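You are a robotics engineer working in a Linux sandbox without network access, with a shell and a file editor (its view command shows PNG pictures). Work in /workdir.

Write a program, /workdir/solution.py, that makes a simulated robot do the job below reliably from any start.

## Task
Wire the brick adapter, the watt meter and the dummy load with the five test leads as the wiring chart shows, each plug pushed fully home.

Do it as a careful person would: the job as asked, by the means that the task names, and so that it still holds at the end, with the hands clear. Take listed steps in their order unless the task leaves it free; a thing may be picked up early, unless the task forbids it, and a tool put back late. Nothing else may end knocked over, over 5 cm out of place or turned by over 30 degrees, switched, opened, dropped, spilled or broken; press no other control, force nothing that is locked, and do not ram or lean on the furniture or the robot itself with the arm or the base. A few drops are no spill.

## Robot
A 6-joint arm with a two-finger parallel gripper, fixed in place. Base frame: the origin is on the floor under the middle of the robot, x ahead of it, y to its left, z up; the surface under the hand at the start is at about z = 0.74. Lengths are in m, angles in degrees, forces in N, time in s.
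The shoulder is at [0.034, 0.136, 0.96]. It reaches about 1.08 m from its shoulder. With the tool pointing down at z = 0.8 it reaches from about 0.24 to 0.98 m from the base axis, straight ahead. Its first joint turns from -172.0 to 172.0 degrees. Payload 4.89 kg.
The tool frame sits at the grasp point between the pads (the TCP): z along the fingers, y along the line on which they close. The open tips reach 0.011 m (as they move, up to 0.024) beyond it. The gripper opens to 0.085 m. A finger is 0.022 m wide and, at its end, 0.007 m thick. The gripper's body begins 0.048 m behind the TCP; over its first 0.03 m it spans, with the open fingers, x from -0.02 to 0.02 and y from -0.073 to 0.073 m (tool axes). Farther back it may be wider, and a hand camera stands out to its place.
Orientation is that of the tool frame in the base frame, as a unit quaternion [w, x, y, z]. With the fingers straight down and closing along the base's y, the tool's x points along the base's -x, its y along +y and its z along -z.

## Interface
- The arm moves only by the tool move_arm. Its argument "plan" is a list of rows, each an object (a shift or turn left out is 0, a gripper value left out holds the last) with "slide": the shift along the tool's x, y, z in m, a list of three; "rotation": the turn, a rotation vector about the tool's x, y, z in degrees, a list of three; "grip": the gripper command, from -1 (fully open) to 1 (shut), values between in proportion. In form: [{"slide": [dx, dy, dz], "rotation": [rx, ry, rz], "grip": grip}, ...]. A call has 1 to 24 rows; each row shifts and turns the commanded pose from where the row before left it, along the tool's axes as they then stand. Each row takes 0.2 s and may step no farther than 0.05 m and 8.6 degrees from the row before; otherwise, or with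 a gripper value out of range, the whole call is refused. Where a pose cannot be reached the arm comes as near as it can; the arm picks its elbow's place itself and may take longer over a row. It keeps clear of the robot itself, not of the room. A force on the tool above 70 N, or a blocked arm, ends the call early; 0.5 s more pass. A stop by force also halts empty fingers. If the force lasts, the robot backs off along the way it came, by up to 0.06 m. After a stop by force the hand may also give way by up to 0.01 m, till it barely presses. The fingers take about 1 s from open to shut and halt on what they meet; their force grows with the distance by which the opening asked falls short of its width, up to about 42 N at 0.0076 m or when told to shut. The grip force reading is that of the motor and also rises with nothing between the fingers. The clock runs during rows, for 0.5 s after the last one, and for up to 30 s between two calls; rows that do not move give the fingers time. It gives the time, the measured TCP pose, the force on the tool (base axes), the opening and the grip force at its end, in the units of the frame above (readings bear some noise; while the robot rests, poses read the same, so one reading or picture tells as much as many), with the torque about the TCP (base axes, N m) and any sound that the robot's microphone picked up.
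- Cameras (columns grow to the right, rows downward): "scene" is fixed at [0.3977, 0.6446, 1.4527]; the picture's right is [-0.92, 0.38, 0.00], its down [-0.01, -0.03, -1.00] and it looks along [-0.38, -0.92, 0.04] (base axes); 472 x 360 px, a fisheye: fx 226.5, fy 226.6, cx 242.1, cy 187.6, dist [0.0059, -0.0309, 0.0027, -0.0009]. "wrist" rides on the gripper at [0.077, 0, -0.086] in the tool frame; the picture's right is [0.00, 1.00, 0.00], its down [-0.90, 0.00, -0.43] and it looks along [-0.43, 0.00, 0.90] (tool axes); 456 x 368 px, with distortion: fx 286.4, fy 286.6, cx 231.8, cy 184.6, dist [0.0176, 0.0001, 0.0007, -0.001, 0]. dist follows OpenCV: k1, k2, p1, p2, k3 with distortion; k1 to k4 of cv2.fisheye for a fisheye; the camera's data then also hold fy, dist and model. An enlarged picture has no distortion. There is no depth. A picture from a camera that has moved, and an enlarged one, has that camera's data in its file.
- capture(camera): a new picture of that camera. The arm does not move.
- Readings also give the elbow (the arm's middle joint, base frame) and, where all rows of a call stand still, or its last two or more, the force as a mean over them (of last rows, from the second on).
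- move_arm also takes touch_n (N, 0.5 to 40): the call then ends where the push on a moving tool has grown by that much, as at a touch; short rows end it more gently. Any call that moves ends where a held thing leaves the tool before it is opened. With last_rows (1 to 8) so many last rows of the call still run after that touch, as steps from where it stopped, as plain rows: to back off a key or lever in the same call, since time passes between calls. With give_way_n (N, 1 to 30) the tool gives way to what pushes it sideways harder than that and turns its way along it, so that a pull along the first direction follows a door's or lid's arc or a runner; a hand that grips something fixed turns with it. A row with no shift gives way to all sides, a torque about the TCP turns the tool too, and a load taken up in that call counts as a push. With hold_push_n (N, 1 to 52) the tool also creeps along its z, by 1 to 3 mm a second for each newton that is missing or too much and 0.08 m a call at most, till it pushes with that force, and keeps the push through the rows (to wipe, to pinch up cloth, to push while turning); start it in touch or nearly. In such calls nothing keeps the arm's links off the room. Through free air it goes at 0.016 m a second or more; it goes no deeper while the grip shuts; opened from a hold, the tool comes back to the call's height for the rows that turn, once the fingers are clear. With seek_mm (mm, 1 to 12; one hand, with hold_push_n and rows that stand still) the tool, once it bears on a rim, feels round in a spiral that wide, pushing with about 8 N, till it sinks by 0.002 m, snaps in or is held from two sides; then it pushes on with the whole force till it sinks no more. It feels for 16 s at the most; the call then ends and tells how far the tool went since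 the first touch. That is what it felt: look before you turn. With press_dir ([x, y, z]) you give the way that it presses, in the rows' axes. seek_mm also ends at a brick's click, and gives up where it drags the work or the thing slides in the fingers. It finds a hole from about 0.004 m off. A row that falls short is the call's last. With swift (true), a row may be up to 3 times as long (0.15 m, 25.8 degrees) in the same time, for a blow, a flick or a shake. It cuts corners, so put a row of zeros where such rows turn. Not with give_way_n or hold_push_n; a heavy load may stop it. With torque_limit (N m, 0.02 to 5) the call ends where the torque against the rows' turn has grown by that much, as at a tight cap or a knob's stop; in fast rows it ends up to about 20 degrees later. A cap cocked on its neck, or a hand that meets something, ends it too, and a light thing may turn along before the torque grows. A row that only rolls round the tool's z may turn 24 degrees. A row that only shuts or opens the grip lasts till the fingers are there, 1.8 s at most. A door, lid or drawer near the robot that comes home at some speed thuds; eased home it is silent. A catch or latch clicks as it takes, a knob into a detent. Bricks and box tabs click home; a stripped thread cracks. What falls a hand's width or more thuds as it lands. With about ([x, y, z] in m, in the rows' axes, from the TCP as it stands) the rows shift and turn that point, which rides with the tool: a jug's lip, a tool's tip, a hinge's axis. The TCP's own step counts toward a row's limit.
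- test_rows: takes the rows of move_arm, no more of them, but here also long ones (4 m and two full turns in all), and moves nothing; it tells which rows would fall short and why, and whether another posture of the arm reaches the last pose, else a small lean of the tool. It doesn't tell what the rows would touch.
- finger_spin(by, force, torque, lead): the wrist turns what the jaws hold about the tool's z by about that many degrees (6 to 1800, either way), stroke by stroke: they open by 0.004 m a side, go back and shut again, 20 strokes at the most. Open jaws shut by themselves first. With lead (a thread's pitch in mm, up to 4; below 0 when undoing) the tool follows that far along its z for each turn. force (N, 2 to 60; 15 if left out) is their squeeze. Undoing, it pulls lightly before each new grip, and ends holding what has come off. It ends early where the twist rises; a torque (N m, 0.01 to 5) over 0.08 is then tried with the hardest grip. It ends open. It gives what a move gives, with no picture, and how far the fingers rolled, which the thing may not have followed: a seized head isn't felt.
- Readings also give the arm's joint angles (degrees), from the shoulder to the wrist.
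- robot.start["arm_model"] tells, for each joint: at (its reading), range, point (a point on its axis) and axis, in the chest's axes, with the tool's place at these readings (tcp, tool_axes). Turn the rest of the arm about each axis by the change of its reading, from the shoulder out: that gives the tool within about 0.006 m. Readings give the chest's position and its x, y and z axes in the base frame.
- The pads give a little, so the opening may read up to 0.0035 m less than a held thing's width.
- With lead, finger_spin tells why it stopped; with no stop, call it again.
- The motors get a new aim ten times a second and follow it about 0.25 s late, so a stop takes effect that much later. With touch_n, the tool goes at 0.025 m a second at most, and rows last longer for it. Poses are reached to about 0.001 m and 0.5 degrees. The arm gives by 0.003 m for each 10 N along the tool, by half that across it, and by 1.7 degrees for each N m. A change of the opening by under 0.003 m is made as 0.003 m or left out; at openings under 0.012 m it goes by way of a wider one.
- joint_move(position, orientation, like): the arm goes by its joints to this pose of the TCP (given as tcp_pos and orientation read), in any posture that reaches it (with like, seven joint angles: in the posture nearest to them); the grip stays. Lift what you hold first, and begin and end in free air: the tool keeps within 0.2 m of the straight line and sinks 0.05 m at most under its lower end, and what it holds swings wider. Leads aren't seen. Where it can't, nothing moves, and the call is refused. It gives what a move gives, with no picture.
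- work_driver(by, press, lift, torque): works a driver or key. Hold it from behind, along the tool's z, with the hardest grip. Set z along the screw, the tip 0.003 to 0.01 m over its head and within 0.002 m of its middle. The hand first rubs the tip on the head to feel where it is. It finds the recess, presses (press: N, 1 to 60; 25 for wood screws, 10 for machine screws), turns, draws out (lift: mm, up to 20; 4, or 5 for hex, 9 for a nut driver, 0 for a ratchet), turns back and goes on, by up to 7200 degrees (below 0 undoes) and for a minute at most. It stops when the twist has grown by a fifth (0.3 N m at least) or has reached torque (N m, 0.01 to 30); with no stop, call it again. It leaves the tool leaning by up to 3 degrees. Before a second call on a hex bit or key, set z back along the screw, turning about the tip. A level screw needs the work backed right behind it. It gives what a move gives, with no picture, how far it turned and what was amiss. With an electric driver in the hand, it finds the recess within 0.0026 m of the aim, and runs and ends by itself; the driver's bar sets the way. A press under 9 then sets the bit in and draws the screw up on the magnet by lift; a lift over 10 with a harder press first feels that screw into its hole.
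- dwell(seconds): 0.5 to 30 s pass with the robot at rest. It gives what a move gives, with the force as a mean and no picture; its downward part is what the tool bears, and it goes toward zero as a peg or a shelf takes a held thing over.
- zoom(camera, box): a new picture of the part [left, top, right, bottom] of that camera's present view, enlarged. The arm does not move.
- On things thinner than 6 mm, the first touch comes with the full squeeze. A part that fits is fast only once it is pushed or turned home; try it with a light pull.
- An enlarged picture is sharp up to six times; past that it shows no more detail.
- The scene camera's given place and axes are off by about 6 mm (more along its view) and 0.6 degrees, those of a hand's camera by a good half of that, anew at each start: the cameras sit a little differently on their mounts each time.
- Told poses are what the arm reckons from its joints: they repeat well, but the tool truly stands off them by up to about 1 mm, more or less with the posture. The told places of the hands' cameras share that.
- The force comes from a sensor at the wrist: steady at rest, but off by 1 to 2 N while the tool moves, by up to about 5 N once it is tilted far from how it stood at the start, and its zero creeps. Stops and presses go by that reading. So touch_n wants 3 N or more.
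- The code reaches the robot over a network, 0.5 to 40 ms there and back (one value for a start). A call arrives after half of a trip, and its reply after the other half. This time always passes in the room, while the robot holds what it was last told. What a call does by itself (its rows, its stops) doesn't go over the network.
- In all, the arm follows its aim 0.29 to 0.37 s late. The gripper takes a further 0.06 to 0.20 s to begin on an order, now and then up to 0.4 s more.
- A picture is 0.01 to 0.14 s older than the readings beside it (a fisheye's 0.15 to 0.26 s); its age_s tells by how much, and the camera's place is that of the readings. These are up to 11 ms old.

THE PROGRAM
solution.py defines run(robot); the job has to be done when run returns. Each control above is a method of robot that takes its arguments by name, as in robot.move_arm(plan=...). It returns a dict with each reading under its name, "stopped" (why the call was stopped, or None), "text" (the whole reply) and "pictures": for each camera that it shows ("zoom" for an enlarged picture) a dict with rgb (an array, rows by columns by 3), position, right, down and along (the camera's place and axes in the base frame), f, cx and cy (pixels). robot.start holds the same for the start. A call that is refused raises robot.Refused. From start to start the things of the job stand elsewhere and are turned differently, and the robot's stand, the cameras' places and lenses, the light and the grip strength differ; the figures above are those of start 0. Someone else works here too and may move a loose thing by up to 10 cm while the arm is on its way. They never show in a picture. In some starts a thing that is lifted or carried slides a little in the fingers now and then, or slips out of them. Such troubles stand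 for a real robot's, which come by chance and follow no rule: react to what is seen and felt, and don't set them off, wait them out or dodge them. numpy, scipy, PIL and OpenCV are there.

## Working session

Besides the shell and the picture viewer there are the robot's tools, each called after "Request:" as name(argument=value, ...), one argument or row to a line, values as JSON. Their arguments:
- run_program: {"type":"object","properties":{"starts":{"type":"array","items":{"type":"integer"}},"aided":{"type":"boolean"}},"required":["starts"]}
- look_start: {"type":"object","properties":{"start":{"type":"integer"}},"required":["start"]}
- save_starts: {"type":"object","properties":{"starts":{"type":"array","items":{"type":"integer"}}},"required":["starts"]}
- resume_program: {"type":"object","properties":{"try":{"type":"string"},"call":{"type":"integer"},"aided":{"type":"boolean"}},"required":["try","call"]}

Start 0 reads:
t: 0.0
tcp_pos: [0.5464, 0.2299, 0.9985]
orientation: [-0.002, -0.002, 1.0, 0.0]
force: [0.0, 0.0, 0.0]
ft_torque: [0.0, 0.0, 0.0]
opening: 0.0852
finger_force: 0.1
joint angles: [10.9, 7.6, 0.0, 103.4, 110.8, 90.0, 10.6]
elbow: [0.1141, 0.0168, 1.3809]
chest position: [0.0001, 0.0001, 0.9599]
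chest axes: [[1.0, 0.0, 0.0], [0.0, 1.0, 0.0], [0.0, 0.0, 1.0]]
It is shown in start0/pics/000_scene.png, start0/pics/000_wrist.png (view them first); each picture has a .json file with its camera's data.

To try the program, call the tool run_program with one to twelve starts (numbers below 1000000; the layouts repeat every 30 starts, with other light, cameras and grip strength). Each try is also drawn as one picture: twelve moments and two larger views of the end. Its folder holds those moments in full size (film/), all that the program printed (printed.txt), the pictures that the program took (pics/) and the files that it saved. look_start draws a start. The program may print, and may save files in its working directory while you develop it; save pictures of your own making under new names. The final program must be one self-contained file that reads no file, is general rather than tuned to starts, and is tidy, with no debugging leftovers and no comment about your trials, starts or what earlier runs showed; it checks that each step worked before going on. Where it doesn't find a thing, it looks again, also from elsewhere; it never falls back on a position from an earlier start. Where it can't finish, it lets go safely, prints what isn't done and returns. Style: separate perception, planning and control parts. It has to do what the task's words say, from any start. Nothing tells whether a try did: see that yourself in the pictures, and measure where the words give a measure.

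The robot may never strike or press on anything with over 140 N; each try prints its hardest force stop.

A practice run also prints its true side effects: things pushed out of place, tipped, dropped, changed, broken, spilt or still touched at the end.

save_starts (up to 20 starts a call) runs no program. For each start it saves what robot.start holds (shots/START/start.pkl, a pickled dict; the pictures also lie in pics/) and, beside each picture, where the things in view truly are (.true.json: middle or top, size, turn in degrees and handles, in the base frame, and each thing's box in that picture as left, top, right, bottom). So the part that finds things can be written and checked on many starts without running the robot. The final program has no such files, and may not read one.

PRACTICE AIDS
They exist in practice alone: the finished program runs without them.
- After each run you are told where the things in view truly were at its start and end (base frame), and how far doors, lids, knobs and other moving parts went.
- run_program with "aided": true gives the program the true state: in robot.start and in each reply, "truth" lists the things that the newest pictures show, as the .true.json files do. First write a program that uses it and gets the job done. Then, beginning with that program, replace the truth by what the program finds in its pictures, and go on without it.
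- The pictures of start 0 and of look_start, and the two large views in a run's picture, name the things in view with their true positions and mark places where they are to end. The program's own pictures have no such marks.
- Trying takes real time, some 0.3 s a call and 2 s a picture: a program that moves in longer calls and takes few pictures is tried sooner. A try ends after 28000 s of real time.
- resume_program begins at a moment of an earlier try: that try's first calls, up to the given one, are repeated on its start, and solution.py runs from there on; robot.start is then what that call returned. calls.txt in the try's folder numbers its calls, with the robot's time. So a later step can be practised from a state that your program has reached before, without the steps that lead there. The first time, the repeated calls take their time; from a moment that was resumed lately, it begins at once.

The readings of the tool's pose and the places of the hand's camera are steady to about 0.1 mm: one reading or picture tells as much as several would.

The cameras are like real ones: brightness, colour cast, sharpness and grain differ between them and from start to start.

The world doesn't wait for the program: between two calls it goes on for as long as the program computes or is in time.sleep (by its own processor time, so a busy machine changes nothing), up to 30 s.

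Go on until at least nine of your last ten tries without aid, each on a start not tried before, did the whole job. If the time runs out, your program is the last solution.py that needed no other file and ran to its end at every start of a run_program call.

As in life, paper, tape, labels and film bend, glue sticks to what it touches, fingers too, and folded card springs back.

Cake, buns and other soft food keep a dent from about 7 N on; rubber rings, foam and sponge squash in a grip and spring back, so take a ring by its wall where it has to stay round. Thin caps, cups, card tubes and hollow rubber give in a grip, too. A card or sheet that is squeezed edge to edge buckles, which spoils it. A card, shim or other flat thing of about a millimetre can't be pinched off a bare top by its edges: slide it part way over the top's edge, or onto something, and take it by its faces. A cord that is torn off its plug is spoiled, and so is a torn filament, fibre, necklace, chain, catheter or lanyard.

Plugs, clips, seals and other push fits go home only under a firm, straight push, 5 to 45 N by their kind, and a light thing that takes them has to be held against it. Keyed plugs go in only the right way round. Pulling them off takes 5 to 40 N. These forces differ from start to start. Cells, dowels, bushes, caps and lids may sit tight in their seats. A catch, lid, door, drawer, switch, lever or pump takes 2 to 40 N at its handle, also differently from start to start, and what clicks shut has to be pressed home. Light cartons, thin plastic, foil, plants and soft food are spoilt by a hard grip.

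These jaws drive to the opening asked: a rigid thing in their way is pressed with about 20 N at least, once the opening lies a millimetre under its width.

```bash
cd /workdir; ls -laR . | head -50; cat start0/pics/*.json; nproc; python3 -c "import cv2, scipy, numpy; print(cv2.__version__, scipy.__version__, numpy.__version__)"; pip list 2>/dev/null
```

```text
.:
total 16
drwxr-xr-x  4 agent agent 4096 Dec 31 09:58 .
drwxr-xr-x 22 root  root  4096 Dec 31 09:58 ..
drwxr-xr-x  2 agent agent 4096 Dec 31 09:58 pics
drwxr-xr-x  3 agent agent 4096 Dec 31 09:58 start0

./pics:
total 8
drwxr-xr-x 2 agent agent 4096 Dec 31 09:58 .
drwxr-xr-x 4 agent agent 4096 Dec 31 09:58 ..

./start0:
total 12
drwxr-xr-x 3 agent agent 4096 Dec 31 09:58 .
drwxr-xr-x 4 agent agent 4096 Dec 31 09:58 ..
drwxr-xr-x 2 agent agent 4096 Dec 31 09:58 pics

./start0/pics:
total 428
drwxr-xr-x 2 agent agent   4096 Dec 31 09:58 .
drwxr-xr-x 3 agent agent   4096 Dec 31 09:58 ..
-rw-r--r-- 1 agent agent    272 Jan  1  1970 000_scene.json
-rw-r--r-- 1 agent agent 190146 Jan  1  1970 000_scene.png
-rw-r--r-- 1 agent agent    272 Jan  1  1970 000_wrist.json
-rw-r--r-- 1 agent agent 228887 Jan  1  1970 000_wrist.png
{"position": [0.3977, 0.6446, 1.4527], "right": [-0.9249, 0.3802, 0.0], "down": [-0.0137, -0.0334, -0.9993], "along": [-0.38, -0.9243, 0.0361], "f": 226.5, "cx": 242.1, "cy": 187.6, "fy": 226.6, "dist": [0.0059, -0.0309, 0.0027, -0.0009], "model": "fisheye", "age_s": 0.2}{"position": [0.4709, 0.2288, 1.0843], "right": [-0.0041, 1.0, -0.0007], "down": [0.9039, 0.0041, 0.4276], "along": [0.4276, 0.0011, -0.904], "f": 286.4, "cx": 231.8, "cy": 184.6, "fy": 286.6, "dist": [0.0176, 0.0001, 0.0007, -0.001, 0], "model": "radial", "age_s": 0.082}2
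4.12.0 1.16.1 2.3.5
```

View /workdir/start0/pics/000_scene.png

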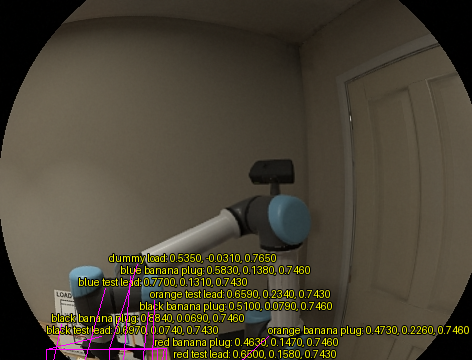

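View /workdir/start0/pics/000_wrist.png

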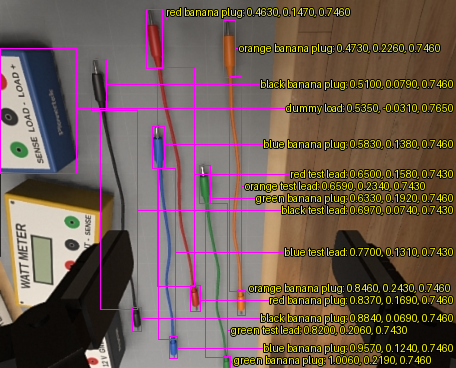

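Request:
save_starts(
  starts=[0,1,2,3,4,5,6,7,8,9,10,11,12,13,14,15,16,17,18,19],
)

```text
shots/0: start.pkl, pics/000_scene.true.json, pics/000_wrist.true.json
shots/1: start.pkl, pics/000_scene.true.json, pics/000_wrist.true.json
shots/2: start.pkl, pics/000_scene.true.json, pics/000_wrist.true.json
shots/3: start.pkl, pics/000_scene.true.json, pics/000_wrist.true.json
shots/4: start.pkl, pics/000_scene.true.json, pics/000_wrist.true.json
shots/5: start.pkl, pics/000_scene.true.json, pics/000_wrist.true.json
shots/6: start.pkl, pics/000_scene.true.json, pics/000_wrist.true.json
shots/7: start.pkl, pics/000_scene.true.json, pics/000_wrist.true.json
shots/8: start.pkl, pics/000_scene.true.json, pics/000_wrist.true.json
shots/9: start.pkl, pics/000_scene.true.json, pics/000_wrist.true.json
shots/10: start.pkl, pics/000_scene.true.json, pics/000_wrist.true.json
shots/11: start.pkl, pics/000_scene.true.json, pics/000_wrist.true.json
shots/12: start.pkl, pics/000_scene.true.json, pics/000_wrist.true.json
shots/13: start.pkl, pics/000_scene.true.json, pics/000_wrist.true.json
shots/14: start.pkl, pics/000_scene.true.json, pics/000_wrist.true.json
shots/15: start.pkl, pics/000_scene.true.json, pics/000_wrist.true.json
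shots/16: start.pkl, pics/000_scene.true.json, pics/000_wrist.true.json
shots/17: start.pkl, pics/000_scene.true.json, pics/000_wrist.true.json
shots/18: start.pkl, pics/000_scene.true.json, pics/000_wrist.true.json
shots/19: start.pkl, pics/000_scene.true.json, pics/000_wrist.true.json
```

Request:
save_starts(
  starts=[20,21,22,23,24,25,26,27,28,29],
)

```text
shots/20: start.pkl, pics/000_scene.true.json, pics/000_wrist.true.json
shots/21: start.pkl, pics/000_scene.true.json, pics/000_wrist.true.json
shots/22: start.pkl, pics/000_scene.true.json, pics/000_wrist.true.json
shots/23: start.pkl, pics/000_scene.true.json, pics/000_wrist.true.json
shots/24: start.pkl, pics/000_scene.true.json, pics/000_wrist.true.json
shots/25: start.pkl, pics/000_scene.true.json, pics/000_wrist.true.json
shots/26: start.pkl, pics/000_scene.true.json, pics/000_wrist.true.json
shots/27: start.pkl, pics/000_scene.true.json, pics/000_wrist.true.json
shots/28: start.pkl, pics/000_scene.true.json, pics/000_wrist.true.json
shots/29: start.pkl, pics/000_scene.true.json, pics/000_wrist.true.json
```

Request:
look_start(
  start=1,
)

```text
t: 0.0
tcp_pos: [0.5865, 0.1479, 1.064]
orientation: [-0.001, 0.0, 1.0, -0.001]
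force: [0.0, 0.0, 0.0]
ft_torque: [0.0, 0.0, 0.0]
opening: 0.0852
finger_force: 0.1
joint angles: [1.5, 6.3, 0.0, 95.0, 101.2, 90.0, 1.6]
elbow: [0.106, 0.0079, 1.382]
chest position: [0.0001, 0.0001, 0.96]
chest axes: [[1.0, 0.0, 0.0], [0.0, 1.0, 0.0], [0.0, 0.0, 1.0]]
pictures: runs/003_start1/pics/000_scene.png, runs/003_start1/pics/000_wrist.png
```

```bash
cd /workdir; cat shots/0/pics/000_wrist.true.json; echo; cat shots/0/pics/000_scene.true.json; echo; python3 -c "
import pickle
d=pickle.load(open('shots/0/start.pkl','rb'))
for k,v in d.items():
    if k=='pictures':
        for c,p in v.items():
            print(c,{a:(b if a!='rgb' else b.shape) for a,b in p.items()})
    else: print(k,repr(v))
"; ls shots/0/pics; free -g; python3 --version
```

```text
{"time_s": 0.0, "things": [{"name": "red test lead", "centre": [0.65, 0.158, 0.743], "corners": [[0.811, 0.167, 0.746], [0.489, 0.149, 0.746], [0.489, 0.149, 0.746], [0.811, 0.167, 0.746]], "top_z": 0.746, "box": [157, 67, 194, 286]}, {"name": "red banana plug", "centre": [0.837, 0.169, 0.746], "size": [0.012, 0.012, 0.054], "yaw": 93.0, "tilt": 90, "foot_top_z": [0.738, 0.753], "box": [190, 285, 200, 311]}, {"name": "red banana plug", "centre": [0.463, 0.147, 0.746], "size": [0.012, 0.012, 0.054], "yaw": 93.0, "tilt": 90, "foot_top_z": [0.738, 0.753], "box": [146, 9, 162, 68]}, {"name": "black test lead", "centre": [0.697, 0.074, 0.743], "corners": [[0.536, 0.078, 0.746], [0.536, 0.078, 0.746], [0.858, 0.07, 0.746], [0.858, 0.07, 0.746]], "top_z": 0.746, "box": [100, 110, 137, 309]}, {"name": "black banana plug", "centre": [0.884, 0.069, 0.746], "size": [0.012, 0.012, 0.054], "yaw": 88.0, "tilt": 90, "foot_top_z": [0.738, 0.753], "box": [132, 307, 141, 331]}, {"name": "black banana plug", "centre": [0.51, 0.079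, 0.746], "size": [0.012, 0.012, 0.054], "yaw": 88.0, "tilt": 90, "foot_top_z": [0.738, 0.753], "box": [91, 59, 106, 110]}, {"name": "orange test lead", "centre": [0.659, 0.234, 0.743], "corners": [[0.82, 0.242, 0.746], [0.498, 0.227, 0.746], [0.498, 0.227, 0.746], [0.82, 0.242, 0.746]], "top_z": 0.746, "box": [229, 76, 241, 291]}, {"name": "orange banana plug", "centre": [0.846, 0.243, 0.746], "size": [0.012, 0.012, 0.054], "yaw": 93.0, "tilt": 90, "foot_top_z": [0.738, 0.753], "box": [237, 290, 245, 315]}, {"name": "orange banana plug", "centre": [0.473, 0.226, 0.746], "size": [0.012, 0.012, 0.054], "yaw": 93.0, "tilt": 90, "foot_top_z": [0.738, 0.753], "box": [223, 20, 235, 77]}, {"name": "blue test lead", "centre": [0.77, 0.131, 0.743], "corners": [[0.609, 0.137, 0.746], [0.609, 0.137, 0.746], [0.931, 0.125, 0.746], [0.931, 0.125, 0.746]], "top_z": 0.746, "box": [158, 168, 175, 339]}, {"name": "blue banana plug", "centre": [0.957, 0.124, 0.746], "size": [0.012, 0.012, 0.054], "yaw": 88.0, "tilt": 90, "foot_top_z": [0.738, 0.753], "box": [169, 336, 177, 358]}, {"name": "blue banana plug", "centre": [0.583, 0.138, 0.746], "size": [0.012, 0.012, 0.054], "yaw": 88.0, "tilt": 90, "foot_top_z": [0.738, 0.753], "box": [152, 126, 164, 168]}, {"name": "green test lead", "centre": [0.82, 0.206, 0.743], "corners": [[0.98, 0.217, 0.746], [0.659, 0.194, 0.746], [0.659, 0.194, 0.746], [0.98, 0.217, 0.746]], "top_z": 0.746, "box": [205, 203, 227, 357]}, {"name": "green banana plug", "centre": [1.006, 0.219, 0.746], "size": [0.012, 0.012, 0.054], "yaw": 94.0, "tilt": 90, "foot_top_z": [0.738, 0.753], "box": [223, 356, 230, 373]}, {"name": "green banana plug", "centre": [0.633, 0.192, 0.746], "size": [0.012, 0.012, 0.054], "yaw": 94.0, "tilt": 90, "foot_top_z": [0.738, 0.753], "box":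 [199, 165, 210, 203]}, {"name": "dummy load", "centre": [0.535, -0.031, 0.765], "size": [0.125, 0.132, 0.05], "yaw": 179.0, "tilt": 0, "foot_top_z": [0.74, 0.79], "box": [0, 48, 76, 173]}]}
{"time_s": 0.0, "things": [{"name": "red test lead", "centre": [0.65, 0.158, 0.743], "corners": [[0.811, 0.167, 0.746], [0.489, 0.149, 0.746], [0.489, 0.149, 0.746], [0.811, 0.167, 0.746]], "top_z": 0.746, "box": [85, 380, 169, 426]}, {"name": "red banana plug", "centre": [0.837, 0.169, 0.746], "size": [0.012, 0.012, 0.054], "yaw": 93.0, "tilt": 90, "foot_top_z": [0.738, 0.753]}, {"name": "red banana plug", "centre": [0.463, 0.147, 0.746], "size": [0.012, 0.012, 0.054], "yaw": 93.0, "tilt": 90, "foot_top_z": [0.738, 0.753], "box": [154, 402, 175, 412]}, {"name": "black test lead", "centre": [0.697, 0.074, 0.743], "corners": [[0.536, 0.078, 0.746], [0.536, 0.078, 0.746], [0.858, 0.07, 0.746], [0.858, 0.07, 0.746]], "top_z": 0.746, "box": [46, 349, 157, 420]}, {"name": "black banana plug", "centre": [0.884, 0.069, 0.746], "size": [0.012, 0.012, 0.054], "yaw": 88.0, "tilt": 90, "foot_top_z": [0.738, 0.753], "box": [51, 370, 71, 387]}, {"name": "black banana plug", "centre": [0.51, 0.079, 0.746], "size": [0.012, 0.012, 0.054], "yaw": 88.0, "tilt": 90, "foot_top_z": [0.738, 0.753], "box": [139, 390, 158, 399]}, {"name": "orange test lead", "centre": [0.659, 0.234, 0.743], "corners": [[0.82, 0.242, 0.746], [0.498, 0.227, 0.746], [0.498, 0.227, 0.746], [0.82, 0.242, 0.746]], "top_z": 0.746, "box": [150, 420, 159, 424]}, {"name": "orange banana plug", "centre": [0.846, 0.243, 0.746], "size": [0.012, 0.012, 0.054], "yaw": 93.0, "tilt": 90, "foot_top_z": [0.738, 0.753]}, {"name": "orange banana plug", "centre": [0.473, 0.226, 0.746], "size": [0.012, 0.012, 0.054], "yaw": 93.0, "tilt": 90, "foot_top_z":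 [0.738, 0.753], "box": [154, 417, 178, 427]}, {"name": "blue test lead", "centre": [0.77, 0.131, 0.743], "corners": [[0.609, 0.137, 0.746], [0.609, 0.137, 0.746], [0.931, 0.125, 0.746], [0.931, 0.125, 0.746]], "top_z": 0.746, "box": [78, 383, 133, 416]}, {"name": "blue banana plug", "centre": [0.957, 0.124, 0.746], "size": [0.012, 0.012, 0.054], "yaw": 88.0, "tilt": 90, "foot_top_z": [0.738, 0.753]}, {"name": "blue banana plug", "centre": [0.583, 0.138, 0.746], "size": [0.012, 0.012, 0.054], "yaw": 88.0, "tilt": 90, "foot_top_z": [0.738, 0.753], "box": [120, 398, 141, 410]}, {"name": "green test lead", "centre": [0.82, 0.206, 0.743], "corners": [[0.98, 0.217, 0.746], [0.659, 0.194, 0.746], [0.659, 0.194, 0.746], [0.98, 0.217, 0.746]], "top_z": 0.746}, {"name": "green banana plug", "centre": [1.006, 0.219, 0.746], "size": [0.012, 0.012, 0.054], "yaw": 94.0, "tilt": 90, "foot_top_z": [0.738, 0.753]}, {"name": "green banana plug", "centre": [0.633, 0.192, 0.746], "size": [0.012, 0.012, 0.054], "yaw": 94.0, "tilt": 90, "foot_top_z": [0.738, 0.753]}, {"name": "dummy load", "centre": [0.535, -0.031, 0.765], "size": [0.125, 0.132, 0.05], "yaw": 179.0, "tilt": 0, "foot_top_z": [0.74, 0.79], "box": [109, 348, 166, 396]}]}
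stopped None
text 't: 0.0\ntcp_pos: [0.5464, 0.2299, 0.9985]\norientation: [-0.002, -0.002, 1.0, 0.0]\nforce: [0.0, 0.0, 0.0]\nft_torque: [0.0, 0.0, 0.0]\nopening: 0.0852\nfinger_force: 0.1\njoint angles: [10.9, 7.6, 0.0, 103.4, 110.8, 90.0, 10.6]\nelbow: [0.1141, 0.0168, 1.3809]\nchest position: [0.0001, 0.0001, 0.9599]\nchest axes: [[1.0, 0.0, 0.0], [0.0, 1.0, 0.0], [0.0, 0.0, 1.0]]'
t 0.0
tcp_pos [0.5464, 0.2299, 0.9985]
orientation [-0.002, -0.002, 1.0, 0.0]
force [0.0, 0.0, 0.0]
ft_torque [0.0, 0.0, 0.0]
opening 0.0852
finger_force 0.1
joint angles [10.9, 7.6, 0.0, 103.4, 110.8, 90.0, 10.6]
elbow [0.1141, 0.0168, 1.3809]
chest position [0.0001, 0.0001, 0.9599]
chest axes [[1.0, 0.0, 0.0], [0.0, 1.0, 0.0], [0.0, 0.0, 1.0]]
scene {'position': array([0.3977, 0.6446, 1.4527]), 'right': array([-0.9249,  0.3802,  0.    ]), 'down': array([-0.0137, -0.0334, -0.9993]), 'along': array([-0.38  , -0.9243,  0.0361]), 'f': 226.5, 'cx': 242.1, 'cy': 187.6, 'fy': 226.6, 'dist': array([ 0.0059, -0.0309,  0.0027, -0.0009]), 'model': 'fisheye', 'age_s': 0.2, 'rgb': (360, 472, 3)}
wrist {'position': array([0.4709, 0.2288, 1.0843]), 'right': array([-4.1e-03,  1.0e+00, -7.0e-04]), 'down': array([0.9039, 0.0041, 0.4276]), 'along': array([ 0.4276,  0.0011, -0.904 ]), 'f': 286.4, 'cx': 231.8, 'cy': 184.6, 'fy': 286.6, 'dist': array([ 0.0176,  0.0001,  0.0007, -0.001 ,  0.    ]), 'model': 'radial', 'age_s': 0.082, 'rgb': (368, 456, 3)}
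arm_model {'at': [10.86, 7.57, 0.0, 103.42, 110.81, 89.96, 10.63], 'range': [[-170.0, 170.0], [-95.0, 112.0], [0.0, 0.0], [2.0, 164.0], [-66.0, 273.0], [-170.0, 170.0], [-175.0, 175.0]], 'point': [[0.06, 0.0, 0.0], [0.034, 0.1355, 0.0], [0.034, 0.1355, 0.0], [0.1136, 0.0174, 0.4213], [0.4731, 0.0864, 0.2809], [0.4492, 0.2111, 0.2809], [0.5471, 0.2299, 0.1806]], 'axis': [[0.0, 0.0, 1.0], [-0.1884, 0.9821, 0.0], [0.0, 0.0, 0.0], [-0.1884, 0.9821, 0.0], [0.1884, -0.9821, 0.0], [-0.9821, -0.1884, 0.0031], [-0.0032, 0.0001, -1.0]], 'slides': [False, False, False, False, False, False, False], 'tcp': [0.5466, 0.2299, 0.0385], 'tool_axes': [[-1.0, -0.004, 0.0032], [-0.004, 1.0, 0.0001], [-0.0032, 0.0001, -1.0]]}
000_scene.json
000_scene.png
000_scene.true.json
000_wrist.json
000_wrist.png
000_wrist.true.json
               total        used        free      shared  buff/cache   available
Mem:               3           0           3           0           0           3
Swap:              0           0           0
Python 3.13.15
```

```bash
cd /workdir; mkdir -p v; python3 -c "
import pickle,numpy as np,cv2
for n,rg in enumerate([range(0,12),range(12,24),range(24,30)]):
    ims=[]
    for i in rg:
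        d=pickle.load(open(f'shots/{i}/start.pkl','rb'))
        im=d['pictures']['wrist']['rgb'][:,:,::-1].copy()
        im=cv2.resize(im,(456,368))
        cv2.putText(im,str(i),(5,20),0,0.7,(0,255,255),2)
        ims.append(im)
        print(i,d['tcp_pos'],d['pictures']['wrist']['rgb'].shape,d['pictures']['wrist']['f'],d['pictures']['scene']['position'],d['pictures']['scene']['along'],d['chest position'] if 'chest position' in d else '')
    while len(ims)%4: ims.append(ims[0]*0)
    cv2.imwrite(f'v/m{n}.png',np.vstack([np.hstack(ims[k:k+4]) for k in range(0,len(ims),4)]))
"
```

```text
0 [0.5464, 0.2299, 0.9985] (368, 456, 3) 286.4 [0.3977 0.6446 1.4527] [-0.38   -0.9243  0.0361] [0.0001, 0.0001, 0.9599]
1 [0.5865, 0.1479, 1.064] (368, 456, 3) 286.4 [0.3994 0.6483 1.4469] [-0.1054 -0.2748 -0.9557] [0.0001, 0.0001, 0.96]
2 [0.4517, -0.1918, 0.9969] (368, 456, 3) 286.4 [0.4012 0.6443 1.2933] [ 0.2064 -0.9685  0.139 ] [0.0, -0.0001, 0.9601]
3 [0.5575, 0.0558, 1.0561] (368, 456, 3) 286.4 [0.0506 0.6447 1.4499] [ 0.0982 -0.8932 -0.4388] [0.0001, -0.0001, 0.9601]
4 [0.2376, 0.425, 1.0893] (368, 456, 3) 286.4 [0.224  0.6493 1.2883] [ 0.6818 -0.1048 -0.724 ] [0.0002, -0.0002, 0.96]
5 [0.5902, 0.0651, 1.0373] (368, 456, 3) 286.4 [0.2199 0.4942 1.2922] [-0.0186 -0.9984 -0.054 ] [0.0, 0.0, 0.96]
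6 [0.5301, 0.1818, 1.0587] (368, 456, 3) 286.4 [0.0499 0.6442 1.4534] [-0.0253 -0.9893  0.1434] [-0.0, 0.0, 0.96]
7 [0.4297, 0.4364, 1.0453] (368, 456, 3) 286.4 [0.0512 0.4966 1.2879] [ 0.1925 -0.5856 -0.7874] [-0.0, 0.0, 0.9599]
8 [0.4343, 0.0033, 1.0048] (368, 456, 3) 286.4 [0.0527 0.4976 1.2879] [ 0.4751 -0.4184 -0.7741] [-0.0001, -0.0, 0.9599]
9 [0.5601, -0.0202, 1.0395] (368, 456, 3) 286.4 [0.3977 0.5    1.4471] [-3.822e-01 -1.000e-04 -9.241e-01] [0.0001, 0.0, 0.96]
10 [0.4468, 0.1886, 1.0921] (368, 456, 3) 286.4 [0.2243 0.5002 1.2886] [ 0.7332  0.0281 -0.6794] [0.0002, -0.0002, 0.9599]
11 [0.5534, -0.122, 1.0727] (368, 456, 3) 286.4 [0.0547 0.4992 1.4491] [ 0.8096 -0.1471 -0.5682] [0.0, 0.0, 0.96]
12 [0.629, 0.1274, 1.0148] (368, 456, 3) 286.4 [0.4049 0.497  1.2916] [ 0.8402 -0.5183 -0.1593] [0.0003, -0.0001, 0.96]
13 [0.6298, -0.1131, 1.0102] (368, 456, 3) 286.4 [0.3981 0.6447 1.4511] [-0.3306 -0.9098 -0.2508] [0.0002, 0.0, 0.9599]
14 [0.5842, 0.2091, 1.0141] (368, 456, 3) 286.4 [0.4056 0.4982 1.2918] [ 0.9424 -0.3116 -0.1215] [0.0001, 0.0002, 0.9601]
15 [0.565, 0.0943, 1.0675] (368, 456, 3) 286.4 [0.0521 0.4948 1.2939] [ 0.3664 -0.8954  0.2529] [-0.0001, -0.0, 0.9601]
16 [0.5189, 0.2115, 1.0256] (368, 456, 3) 286.4 [0.0522 0.6455 1.4496] [ 0.3792 -0.779  -0.4994] [-0.0001, -0.0001, 0.9601]
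17 [0.4587, -0.1466, 1.0676] (368, 456, 3) 286.4 [0.0551 0.5008 1.4497] [ 0.8696  0.1419 -0.4729] [0.0002, 0.0001, 0.9601]
18 [0.5184, 0.2117, 1.0183] (368, 456, 3) 286.4 [0.0516 0.4958 1.2887] [ 0.2622 -0.7161 -0.6469] [-0.0001, -0.0, 0.96]
19 [0.4097, 0.2096, 1.0935] (368, 456, 3) 286.4 [0.4028 0.4949 1.2922] [ 0.4714 -0.8803 -0.0544] [-0.0001, -0.0002, 0.9598]
20 [0.5289, -0.0917, 1.0251] (368, 456, 3) 286.4 [0.2246 0.5007 1.4489] [ 0.783   0.1199 -0.6104] [0.0001, -0.0001, 0.9599]
21 [0.5095, 0.2688, 1.0968] (368, 456, 3) 286.4 [0.2234 0.65   1.2877] [ 0.576  -0.0056 -0.8174] [-0.0001, 0.0, 0.9601]
22 [0.5495, -0.08, 1.0889] (368, 456, 3) 286.4 [0.403  0.6499 1.4475] [ 0.5218 -0.0111 -0.853 ] [-0.0001, -0.0002, 0.96]
23 [0.429, -0.2129, 1.1035] (368, 456, 3) 286.4 [0.4014 0.4943 1.2921] [ 0.2319 -0.9706 -0.0641] [-0.0, 0.0001, 0.9599]
24 [0.3658, 0.4667, 1.0929] (368, 456, 3) 286.4 [0.4045 0.6476 1.4497] [ 0.773  -0.4168 -0.4782] [-0.0001, -0.0, 0.9601]
25 [0.488, -0.1424, 1.0148] (368, 456, 3) 286.4 [0.405 0.497 1.292] [ 0.8542 -0.5147 -0.0737] [-0.0, -0.0001, 0.96]
26 [0.5589, -0.0417, 1.071] (368, 456, 3) 286.4 [0.2197 0.6497 1.4467] [-0.0547 -0.0385 -0.9978] [-0.0001, -0.0001, 0.9601]
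27 [0.3629, 0.2609, 1.0843] (368, 456, 3) 286.4 [0.4036 0.4954 1.2923] [ 0.6116 -0.7902 -0.0398] [-0.0, 0.0001, 0.9599]
28 [0.3908, 0.3074, 1.0432] (368, 456, 3) 286.4 [0.2213 0.6479 1.2872] [ 0.2236 -0.3662 -0.9033] [0.0001, 0.0001, 0.9599]
29 [0.4606, 0.2354, 1.0402] (368, 456, 3) 286.4 [0.051  0.495  1.4497] [ 0.1676 -0.8617 -0.479 ] [-0.0001, 0.0001, 0.9601]
```

View /workdir/v/m0.png

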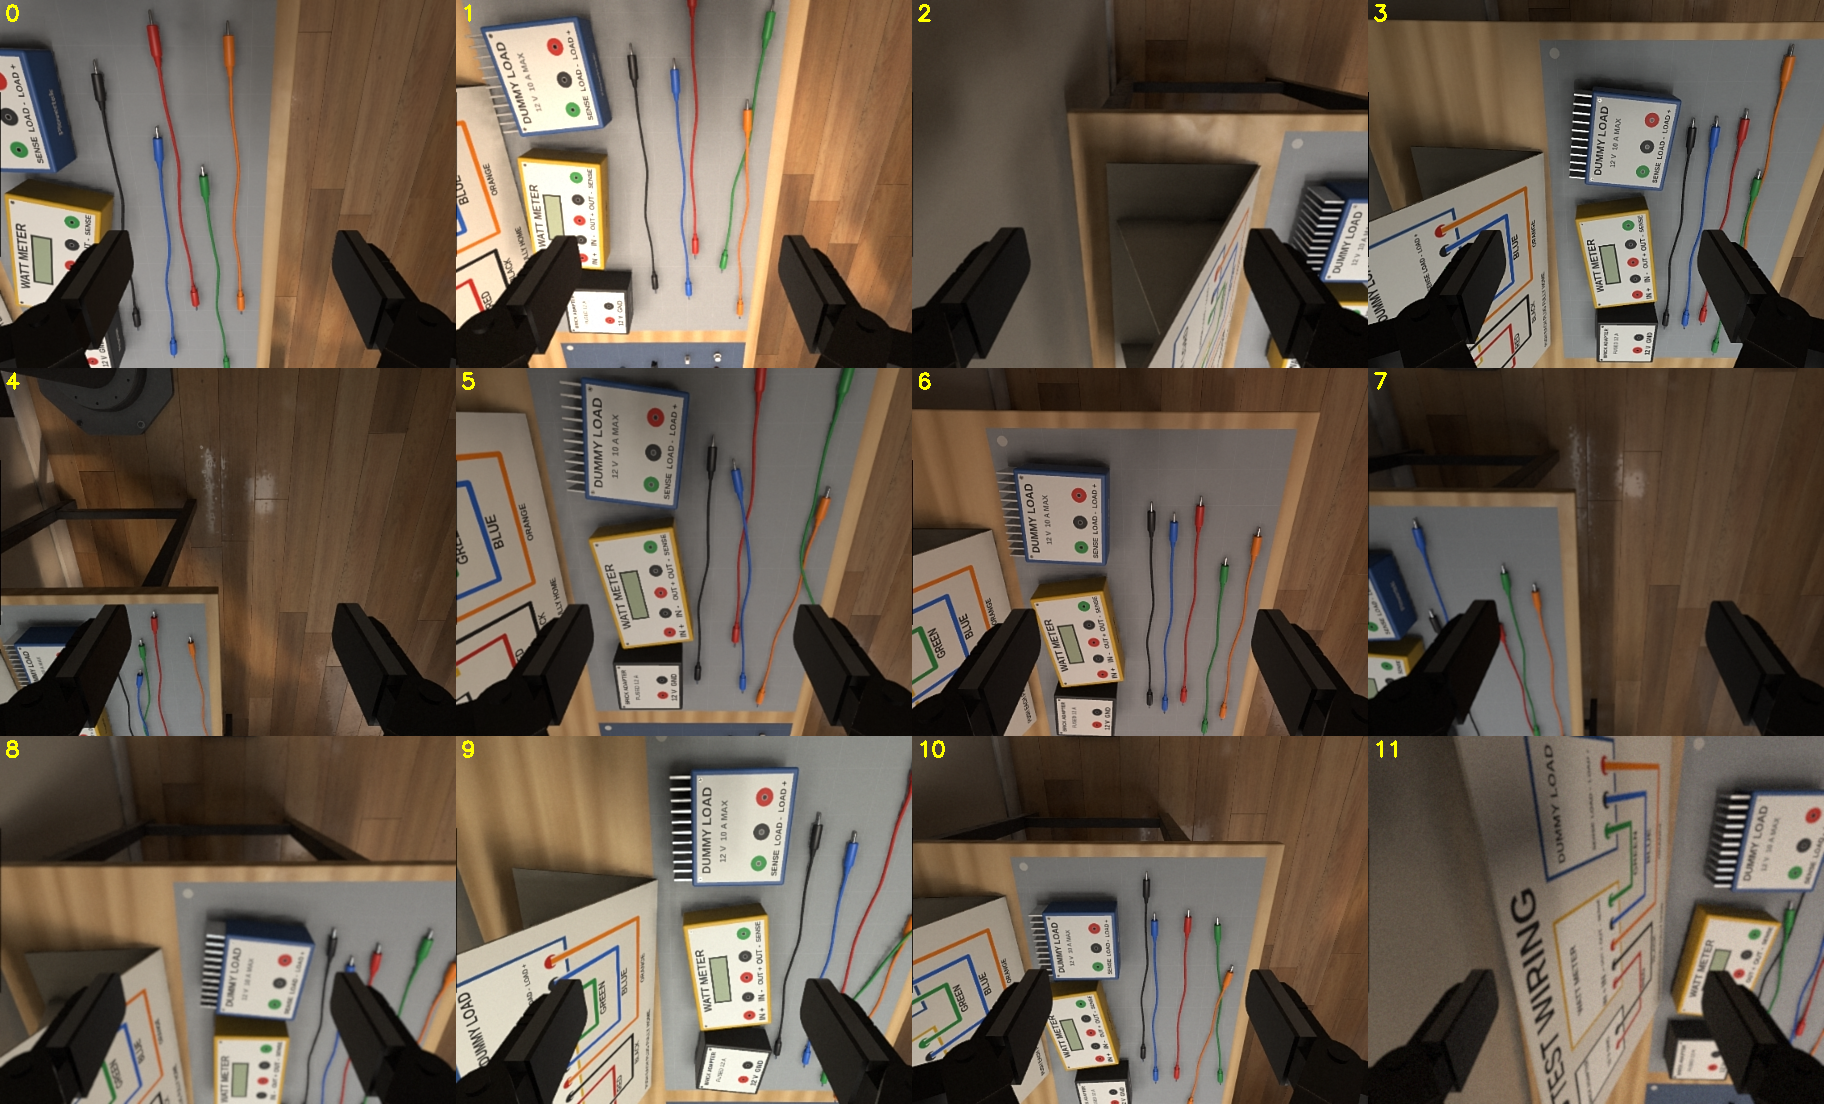

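View /workdir/v/m1.png

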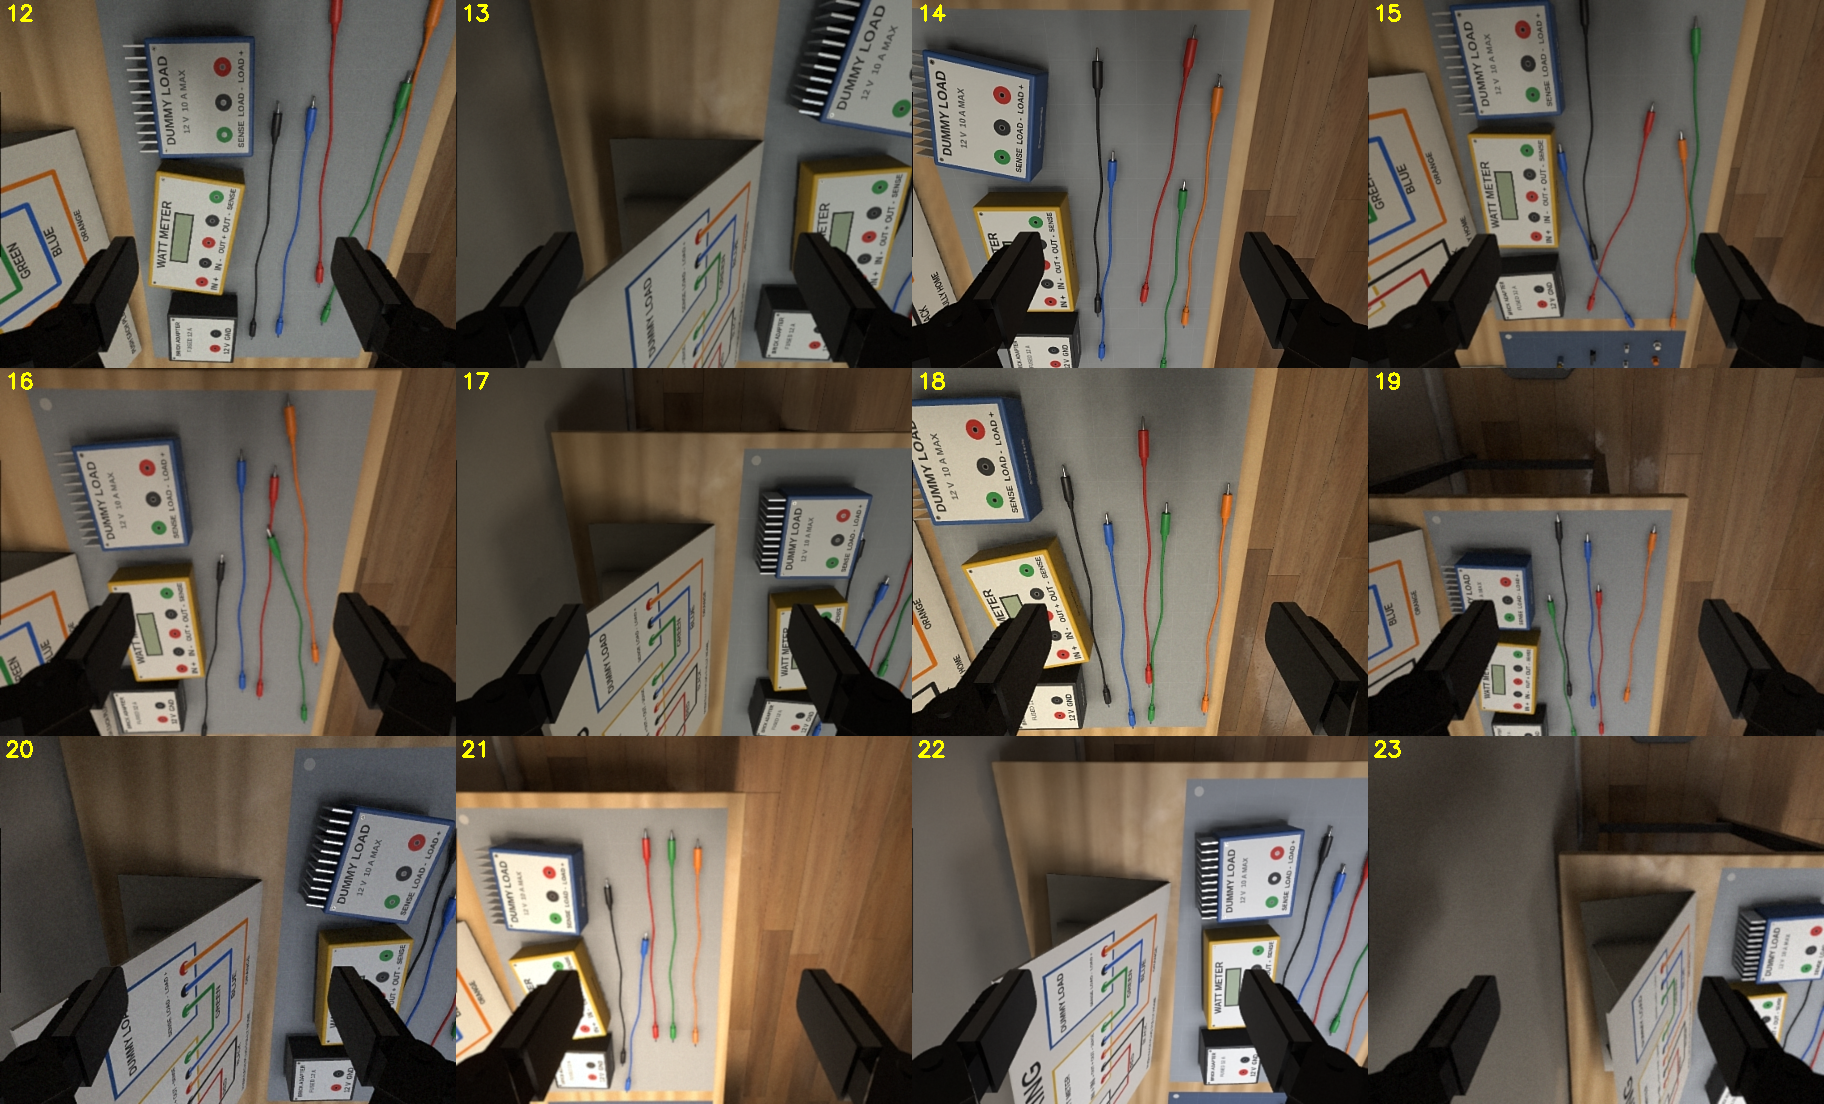

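```bash
cd /workdir; python3 -c "
import json
for i in range(30):
    T={}
    for c in ['wrist','scene']:
        for t in json.load(open(f'shots/{i}/pics/000_{c}.true.json'))['things']:
            T[(t['name'],tuple(t.get('centre',t.get('top',[]))))]=t
    print('--',i)
    s=''
    pl=[]
    for (n,c),t in T.items():
        if 'test lead' in n: continue
        if 'banana' in n:
            pl.append(n.split()[0]+'(%.2f,%.2f)'%c[:2]); continue
        s+='%s %s %s %s; '%(n,list(c),t.get('size'),t.get('yaw'))
    print(s); print('  ',' '.join(pl))
"
```

```text
-- 0
dummy load [0.535, -0.031, 0.765] [0.125, 0.132, 0.05] 179.0; 
   red(0.84,0.17) red(0.46,0.15) black(0.88,0.07) black(0.51,0.08) orange(0.85,0.24) orange(0.47,0.23) blue(0.96,0.12) blue(0.58,0.14) green(1.01,0.22) green(0.63,0.19)
-- 1
dummy load [0.546, -0.027, 0.765] [0.125, 0.132, 0.05] -174.0; 
   red(0.82,0.16) red(0.45,0.16) black(0.90,0.09) black(0.53,0.08) orange(0.97,0.25) orange(0.60,0.23) blue(0.92,0.15) blue(0.55,0.13) green(0.85,0.21) green(0.48,0.25)
-- 2
wiring chart [0.722, -0.14, 0.873] [0.42, 0.193, 0.265] 180.0; dummy load [0.597, 0.087, 0.765] [0.125, 0.132, 0.05] 180.0; 
   red(1.06,0.24) red(0.68,0.26) black(0.99,0.19) black(0.62,0.18) orange(1.01,0.35) blue(0.96,0.24) blue(0.59,0.25) green(0.86,0.29) green(0.50,0.19)
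-- 3
dummy load [0.591, 0.085, 0.765] [0.125, 0.132, 0.05] 174.0; 
   red(0.95,0.26) red(0.58,0.26) black(0.97,0.19) black(0.59,0.19) orange(0.88,0.31) orange(0.50,0.30) blue(0.97,0.23) blue(0.59,0.22) green(1.05,0.30) green(0.67,0.30)
-- 4

   red(0.51,0.28) black(0.58,0.19) orange(0.57,0.34) blue(0.65,0.23) green(0.57,0.25)
-- 5
dummy load [0.544, -0.009, 0.765] [0.125, 0.132, 0.05] 173.0; watt meter [0.735, 0.003, 0.764] [0.185, 0.11, 0.048] -171.0; 
   red(0.84,0.14) red(0.47,0.14) black(0.93,0.08) black(0.56,0.09) orange(0.99,0.20) orange(0.62,0.24) blue(0.96,0.16) blue(0.59,0.12) green(0.47,0.24)
-- 6
dummy load [0.576, 0.066, 0.765] [0.125, 0.132, 0.05] 177.0; 
   red(0.95,0.26) red(0.58,0.26) black(0.96,0.19) black(0.59,0.19) orange(1.00,0.34) orange(0.63,0.35) blue(0.98,0.22) blue(0.60,0.22) green(1.05,0.31) green(0.68,0.31)
-- 7

   red(0.68,0.27) black(0.67,0.16) orange(0.99,0.36) orange(0.62,0.33) blue(0.51,0.17) green(0.96,0.30) green(0.58,0.29)
-- 8
dummy load [0.586, 0.033, 0.765] [0.125, 0.132, 0.05] 173.0; watt meter [0.779, 0.03, 0.764] [0.185, 0.11, 0.048] 179.0; wiring chart [0.779, -0.182, 0.873] [0.42, 0.193, 0.265] -178.0; 
   red(0.58,0.21) black(0.56,0.14) orange(0.60,0.32) blue(0.60,0.17) green(0.94,0.25) green(0.56,0.27)
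-- 9
dummy load [0.533, 0.025, 0.765] [0.125, 0.132, 0.05] -179.0; 
   red(0.84,0.23) red(0.47,0.24) black(0.92,0.14) black(0.54,0.14) orange(1.04,0.27) orange(0.67,0.30) blue(0.94,0.19) blue(0.56,0.19) green(0.99,0.24) green(0.63,0.31)
-- 10
dummy load [0.604, 0.077, 0.765] [0.125, 0.132, 0.05] -179.0; 
   red(0.95,0.26) red(0.58,0.26) black(0.89,0.18) black(0.52,0.19) orange(1.06,0.30) orange(0.69,0.34) blue(0.96,0.21) blue(0.59,0.20) green(0.97,0.36) green(0.59,0.31)
-- 11
wiring chart [0.635, -0.12, 0.873] [0.42, 0.193, 0.265] -176.0; dummy load [0.549, 0.098, 0.765] [0.125, 0.132, 0.05] 180.0; watt meter [0.744, 0.072, 0.764] [0.185, 0.11, 0.048] 174.0; 
   red(0.91,0.26) green(0.67,0.17)
-- 12
dummy load [0.601, 0.084, 0.765] [0.125, 0.132, 0.05] -179.0; 
   red(0.88,0.27) red(0.51,0.24) black(1.01,0.17) black(0.63,0.18) orange(0.88,0.34) orange(0.51,0.34) blue(1.00,0.21) blue(0.63,0.23) green(0.97,0.29) green(0.60,0.33)
-- 13
wiring chart [0.869, -0.118, 0.873] [0.42, 0.193, 0.265] 180.0; dummy load [0.573, 0.076, 0.765] [0.125, 0.132, 0.05] 170.0; 
   red(0.95,0.26) red(0.58,0.26) black(1.00,0.19) black(0.62,0.18) orange(0.89,0.33) orange(0.51,0.30) blue(1.06,0.23) blue(0.69,0.23) green(0.65,0.30)
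-- 14
dummy load [0.579, 0.022, 0.765] [0.125, 0.132, 0.05] 168.0; 
   red(0.88,0.21) red(0.51,0.26) black(0.91,0.13) black(0.53,0.16) orange(0.94,0.28) orange(0.56,0.30) blue(1.03,0.13) blue(0.65,0.17) green(1.07,0.25) green(0.70,0.26)
-- 15
dummy load [0.504, -0.022, 0.765] [0.125, 0.132, 0.05] -177.0; 
   red(0.94,0.07) red(0.58,0.17) black(0.82,0.08) black(0.44,0.08) orange(0.99,0.24) orange(0.62,0.22) blue(0.99,0.15) blue(0.64,0.04) green(0.85,0.27) green(0.48,0.22)
-- 16
dummy load [0.535, 0.088, 0.765] [0.125, 0.132, 0.05] -176.0; 
   red(0.90,0.26) red(0.53,0.27) black(1.02,0.16) black(0.65,0.20) orange(0.82,0.35) orange(0.45,0.28) blue(0.88,0.23) blue(0.51,0.22) green(0.97,0.35) green(0.61,0.27)
-- 17
dummy load [0.534, 0.026, 0.765] [0.125, 0.132, 0.05] -179.0; wiring chart [0.738, -0.2, 0.873] [0.42, 0.193, 0.265] -180.0; 
   red(0.53,0.21) black(0.56,0.12) blue(1.01,0.14) blue(0.64,0.18) green(0.82,0.23) green(0.45,0.24)
-- 18
dummy load [0.495, 0.011, 0.765] [0.125, 0.132, 0.05] -178.0; 
   red(0.85,0.21) red(0.47,0.21) black(0.90,0.14) black(0.53,0.11) orange(0.92,0.32) orange(0.55,0.31) blue(0.96,0.18) blue(0.58,0.16) green(0.94,0.22) green(0.57,0.23)
-- 19
dummy load [0.605, 0.026, 0.765] [0.125, 0.132, 0.05] 177.0; 
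   red(1.00,0.21) red(0.63,0.21) black(0.87,0.14) black(0.50,0.14) orange(0.89,0.27) orange(0.52,0.30) blue(0.91,0.19) blue(0.53,0.19) green(1.02,0.15) green(0.65,0.12)
-- 20
dummy load [0.544, 0.074, 0.765] [0.125, 0.132, 0.05] 172.0; wiring chart [0.776, -0.152, 0.873] [0.42, 0.193, 0.265] 178.0; watt meter [0.732, 0.098, 0.764] [0.185, 0.11, 0.048] -175.0; 
   black(0.52,0.19) orange(0.49,0.35) blue(0.61,0.21) green(0.84,0.29) green(0.47,0.26)
-- 21
dummy load [0.581, 0.041, 0.765] [0.125, 0.132, 0.05] 175.0; 
   red(0.90,0.20) red(0.52,0.21) black(0.97,0.13) black(0.60,0.14) orange(0.91,0.28) orange(0.54,0.28) blue(1.06,0.13) blue(0.69,0.19) green(0.90,0.23) green(0.53,0.24)
-- 22
dummy load [0.597, 0.07, 0.765] [0.125, 0.132, 0.05] -175.0; wiring chart [0.817, -0.146, 0.873] [0.42, 0.193, 0.265] 176.0; watt meter [0.783, 0.086, 0.764] [0.185, 0.11, 0.048] -175.0; 
   red(0.58,0.26) black(0.56,0.19) blue(0.61,0.22) green(0.91,0.30) green(0.54,0.32)
-- 23
wiring chart [0.727, -0.128, 0.873] [0.42, 0.193, 0.265] -174.0; 
   red(0.95,0.26) red(0.58,0.26) black(0.97,0.19) black(0.59,0.19) orange(1.05,0.35) blue(1.06,0.24) blue(0.69,0.23) green(0.93,0.31) green(0.56,0.32)
-- 24

   red(0.88,0.24) red(0.52,0.19) black(0.52,0.13) orange(0.65,0.32) blue(0.71,0.12) green(0.65,0.17)
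-- 25
wiring chart [0.746, -0.105, 0.873] [0.42, 0.193, 0.265] 179.0; dummy load [0.587, 0.094, 0.765] [0.125, 0.132, 0.05] -179.0; 
   red(0.87,0.30) red(0.51,0.24) black(0.97,0.19) black(0.59,0.19) orange(1.03,0.35) orange(0.65,0.34) blue(0.63,0.22) green(0.99,0.30) green(0.62,0.30)
-- 26
dummy load [0.578, 0.074, 0.765] [0.125, 0.132, 0.05] -178.0; 
   red(0.95,0.26) red(0.58,0.26) black(0.97,0.19) black(0.59,0.19) orange(0.89,0.35) orange(0.51,0.35) blue(1.06,0.26) blue(0.69,0.22) green(0.86,0.30) green(0.51,0.21)
-- 27
dummy load [0.576, 0.02, 0.765] [0.125, 0.132, 0.05] 174.0; 
   red(0.95,0.21) red(0.58,0.21) black(0.88,0.13) black(0.50,0.16) orange(0.92,0.31) orange(0.55,0.32) blue(0.99,0.13) blue(0.61,0.12) green(0.94,0.25) green(0.57,0.27)
-- 28
dummy load [0.477, 0.043, 0.765] [0.125, 0.132, 0.05] -178.0; 
   red(0.85,0.21) red(0.48,0.21) black(0.89,0.13) black(0.51,0.14) orange(0.85,0.31) orange(0.48,0.32) blue(0.61,0.18) green(0.86,0.20) green(0.50,0.18)
-- 29
dummy load [0.588, 0.093, 0.765] [0.125, 0.132, 0.05] -178.0; watt meter [0.781, 0.092, 0.764] [0.185, 0.11, 0.048] -174.0; 
   red(0.96,0.27) red(0.59,0.26) black(0.97,0.19) black(0.59,0.19) orange(1.06,0.33) orange(0.69,0.36) blue(0.72,0.23) green(0.91,0.30) green(0.53,0.29)
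```

```bash
cd /workdir; cat > solution.py <<'EOF'
import numpy as np, pickle, time
from scipy.spatial.transform import Rotation as Rot
def pose(r):
    w,x,y,z=r['orientation']; return np.array(r['tcp_pos']),Rot.from_quat([x,y,z,w]).as_matrix()
def rows(p0,R0,p1,R1,grip=None):
    rv=Rot.from_matrix(R0.T@R1).as_rotvec()
    n=int(max(1,np.ceil(np.linalg.norm(p1-p0)/0.045),np.ceil(np.degrees(np.linalg.norm(rv))/8)))
    out=[];R=R0
    for i in range(n):
        row={'slide':list(R.T@(p1-p0)/n),'rotation':list(np.degrees(rv)/n)}
        if grip is not None: row['grip']=grip
        out.append(row);R=R@Rot.from_rotvec(rv/n).as_matrix()
    return out
def run(robot):
    r=robot.start
    D=np.diag([-1.,1,-1])
    def go(p,R,grip=None):
        nonlocal r
        rs=rows(*pose(r),np.array(p),R,grip)
        for i in range(0,len(rs),24):
            t=time.time()
            r=robot.move_arm(plan=rs[i:i+24]); print(time.time()-t,r['text'],r['pictures'].keys())
    go([0.72,0.15,1.15],Rot.from_euler('y',25,degrees=True).as_matrix()@D)
    print(r.get('truth'))
    t=time.time();c=robot.capture(camera='wrist');print(time.time()-t,c.keys(),c.get('truth'))
    for b in ([0,0,456,368],[114,92,342,276],[190,154,266,215],[150,0,300,368]):
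        t=time.time();z=robot.zoom(camera='wrist',box=b);print(time.time()-t,z['text'],{k:(v if k!='rgb' else v.shape) for k,v in z['pictures']['zoom'].items()})
    go([0.72,0.2,1.0],Rot.from_euler('z',-90,degrees=True).as_matrix()@Rot.from_euler('y',-40,degrees=True).as_matrix()@D)
    c=robot.capture(camera='wrist');print(c.get('truth'))
    z=robot.zoom(camera='wrist',box=[0,0,456,368])
    z=robot.zoom(camera='wrist',box=[80,60,380,300])
    go([0.72,0.2,0.9],Rot.from_euler('y',-50,degrees=True).as_matrix()@D,0.5)
    c=robot.capture(camera='wrist');print(c.get('truth'))
    c=robot.capture(camera='scene')
    z=robot.zoom(camera='scene',box=[156,120,316,240])
EOF
```

```text
(no output)
```

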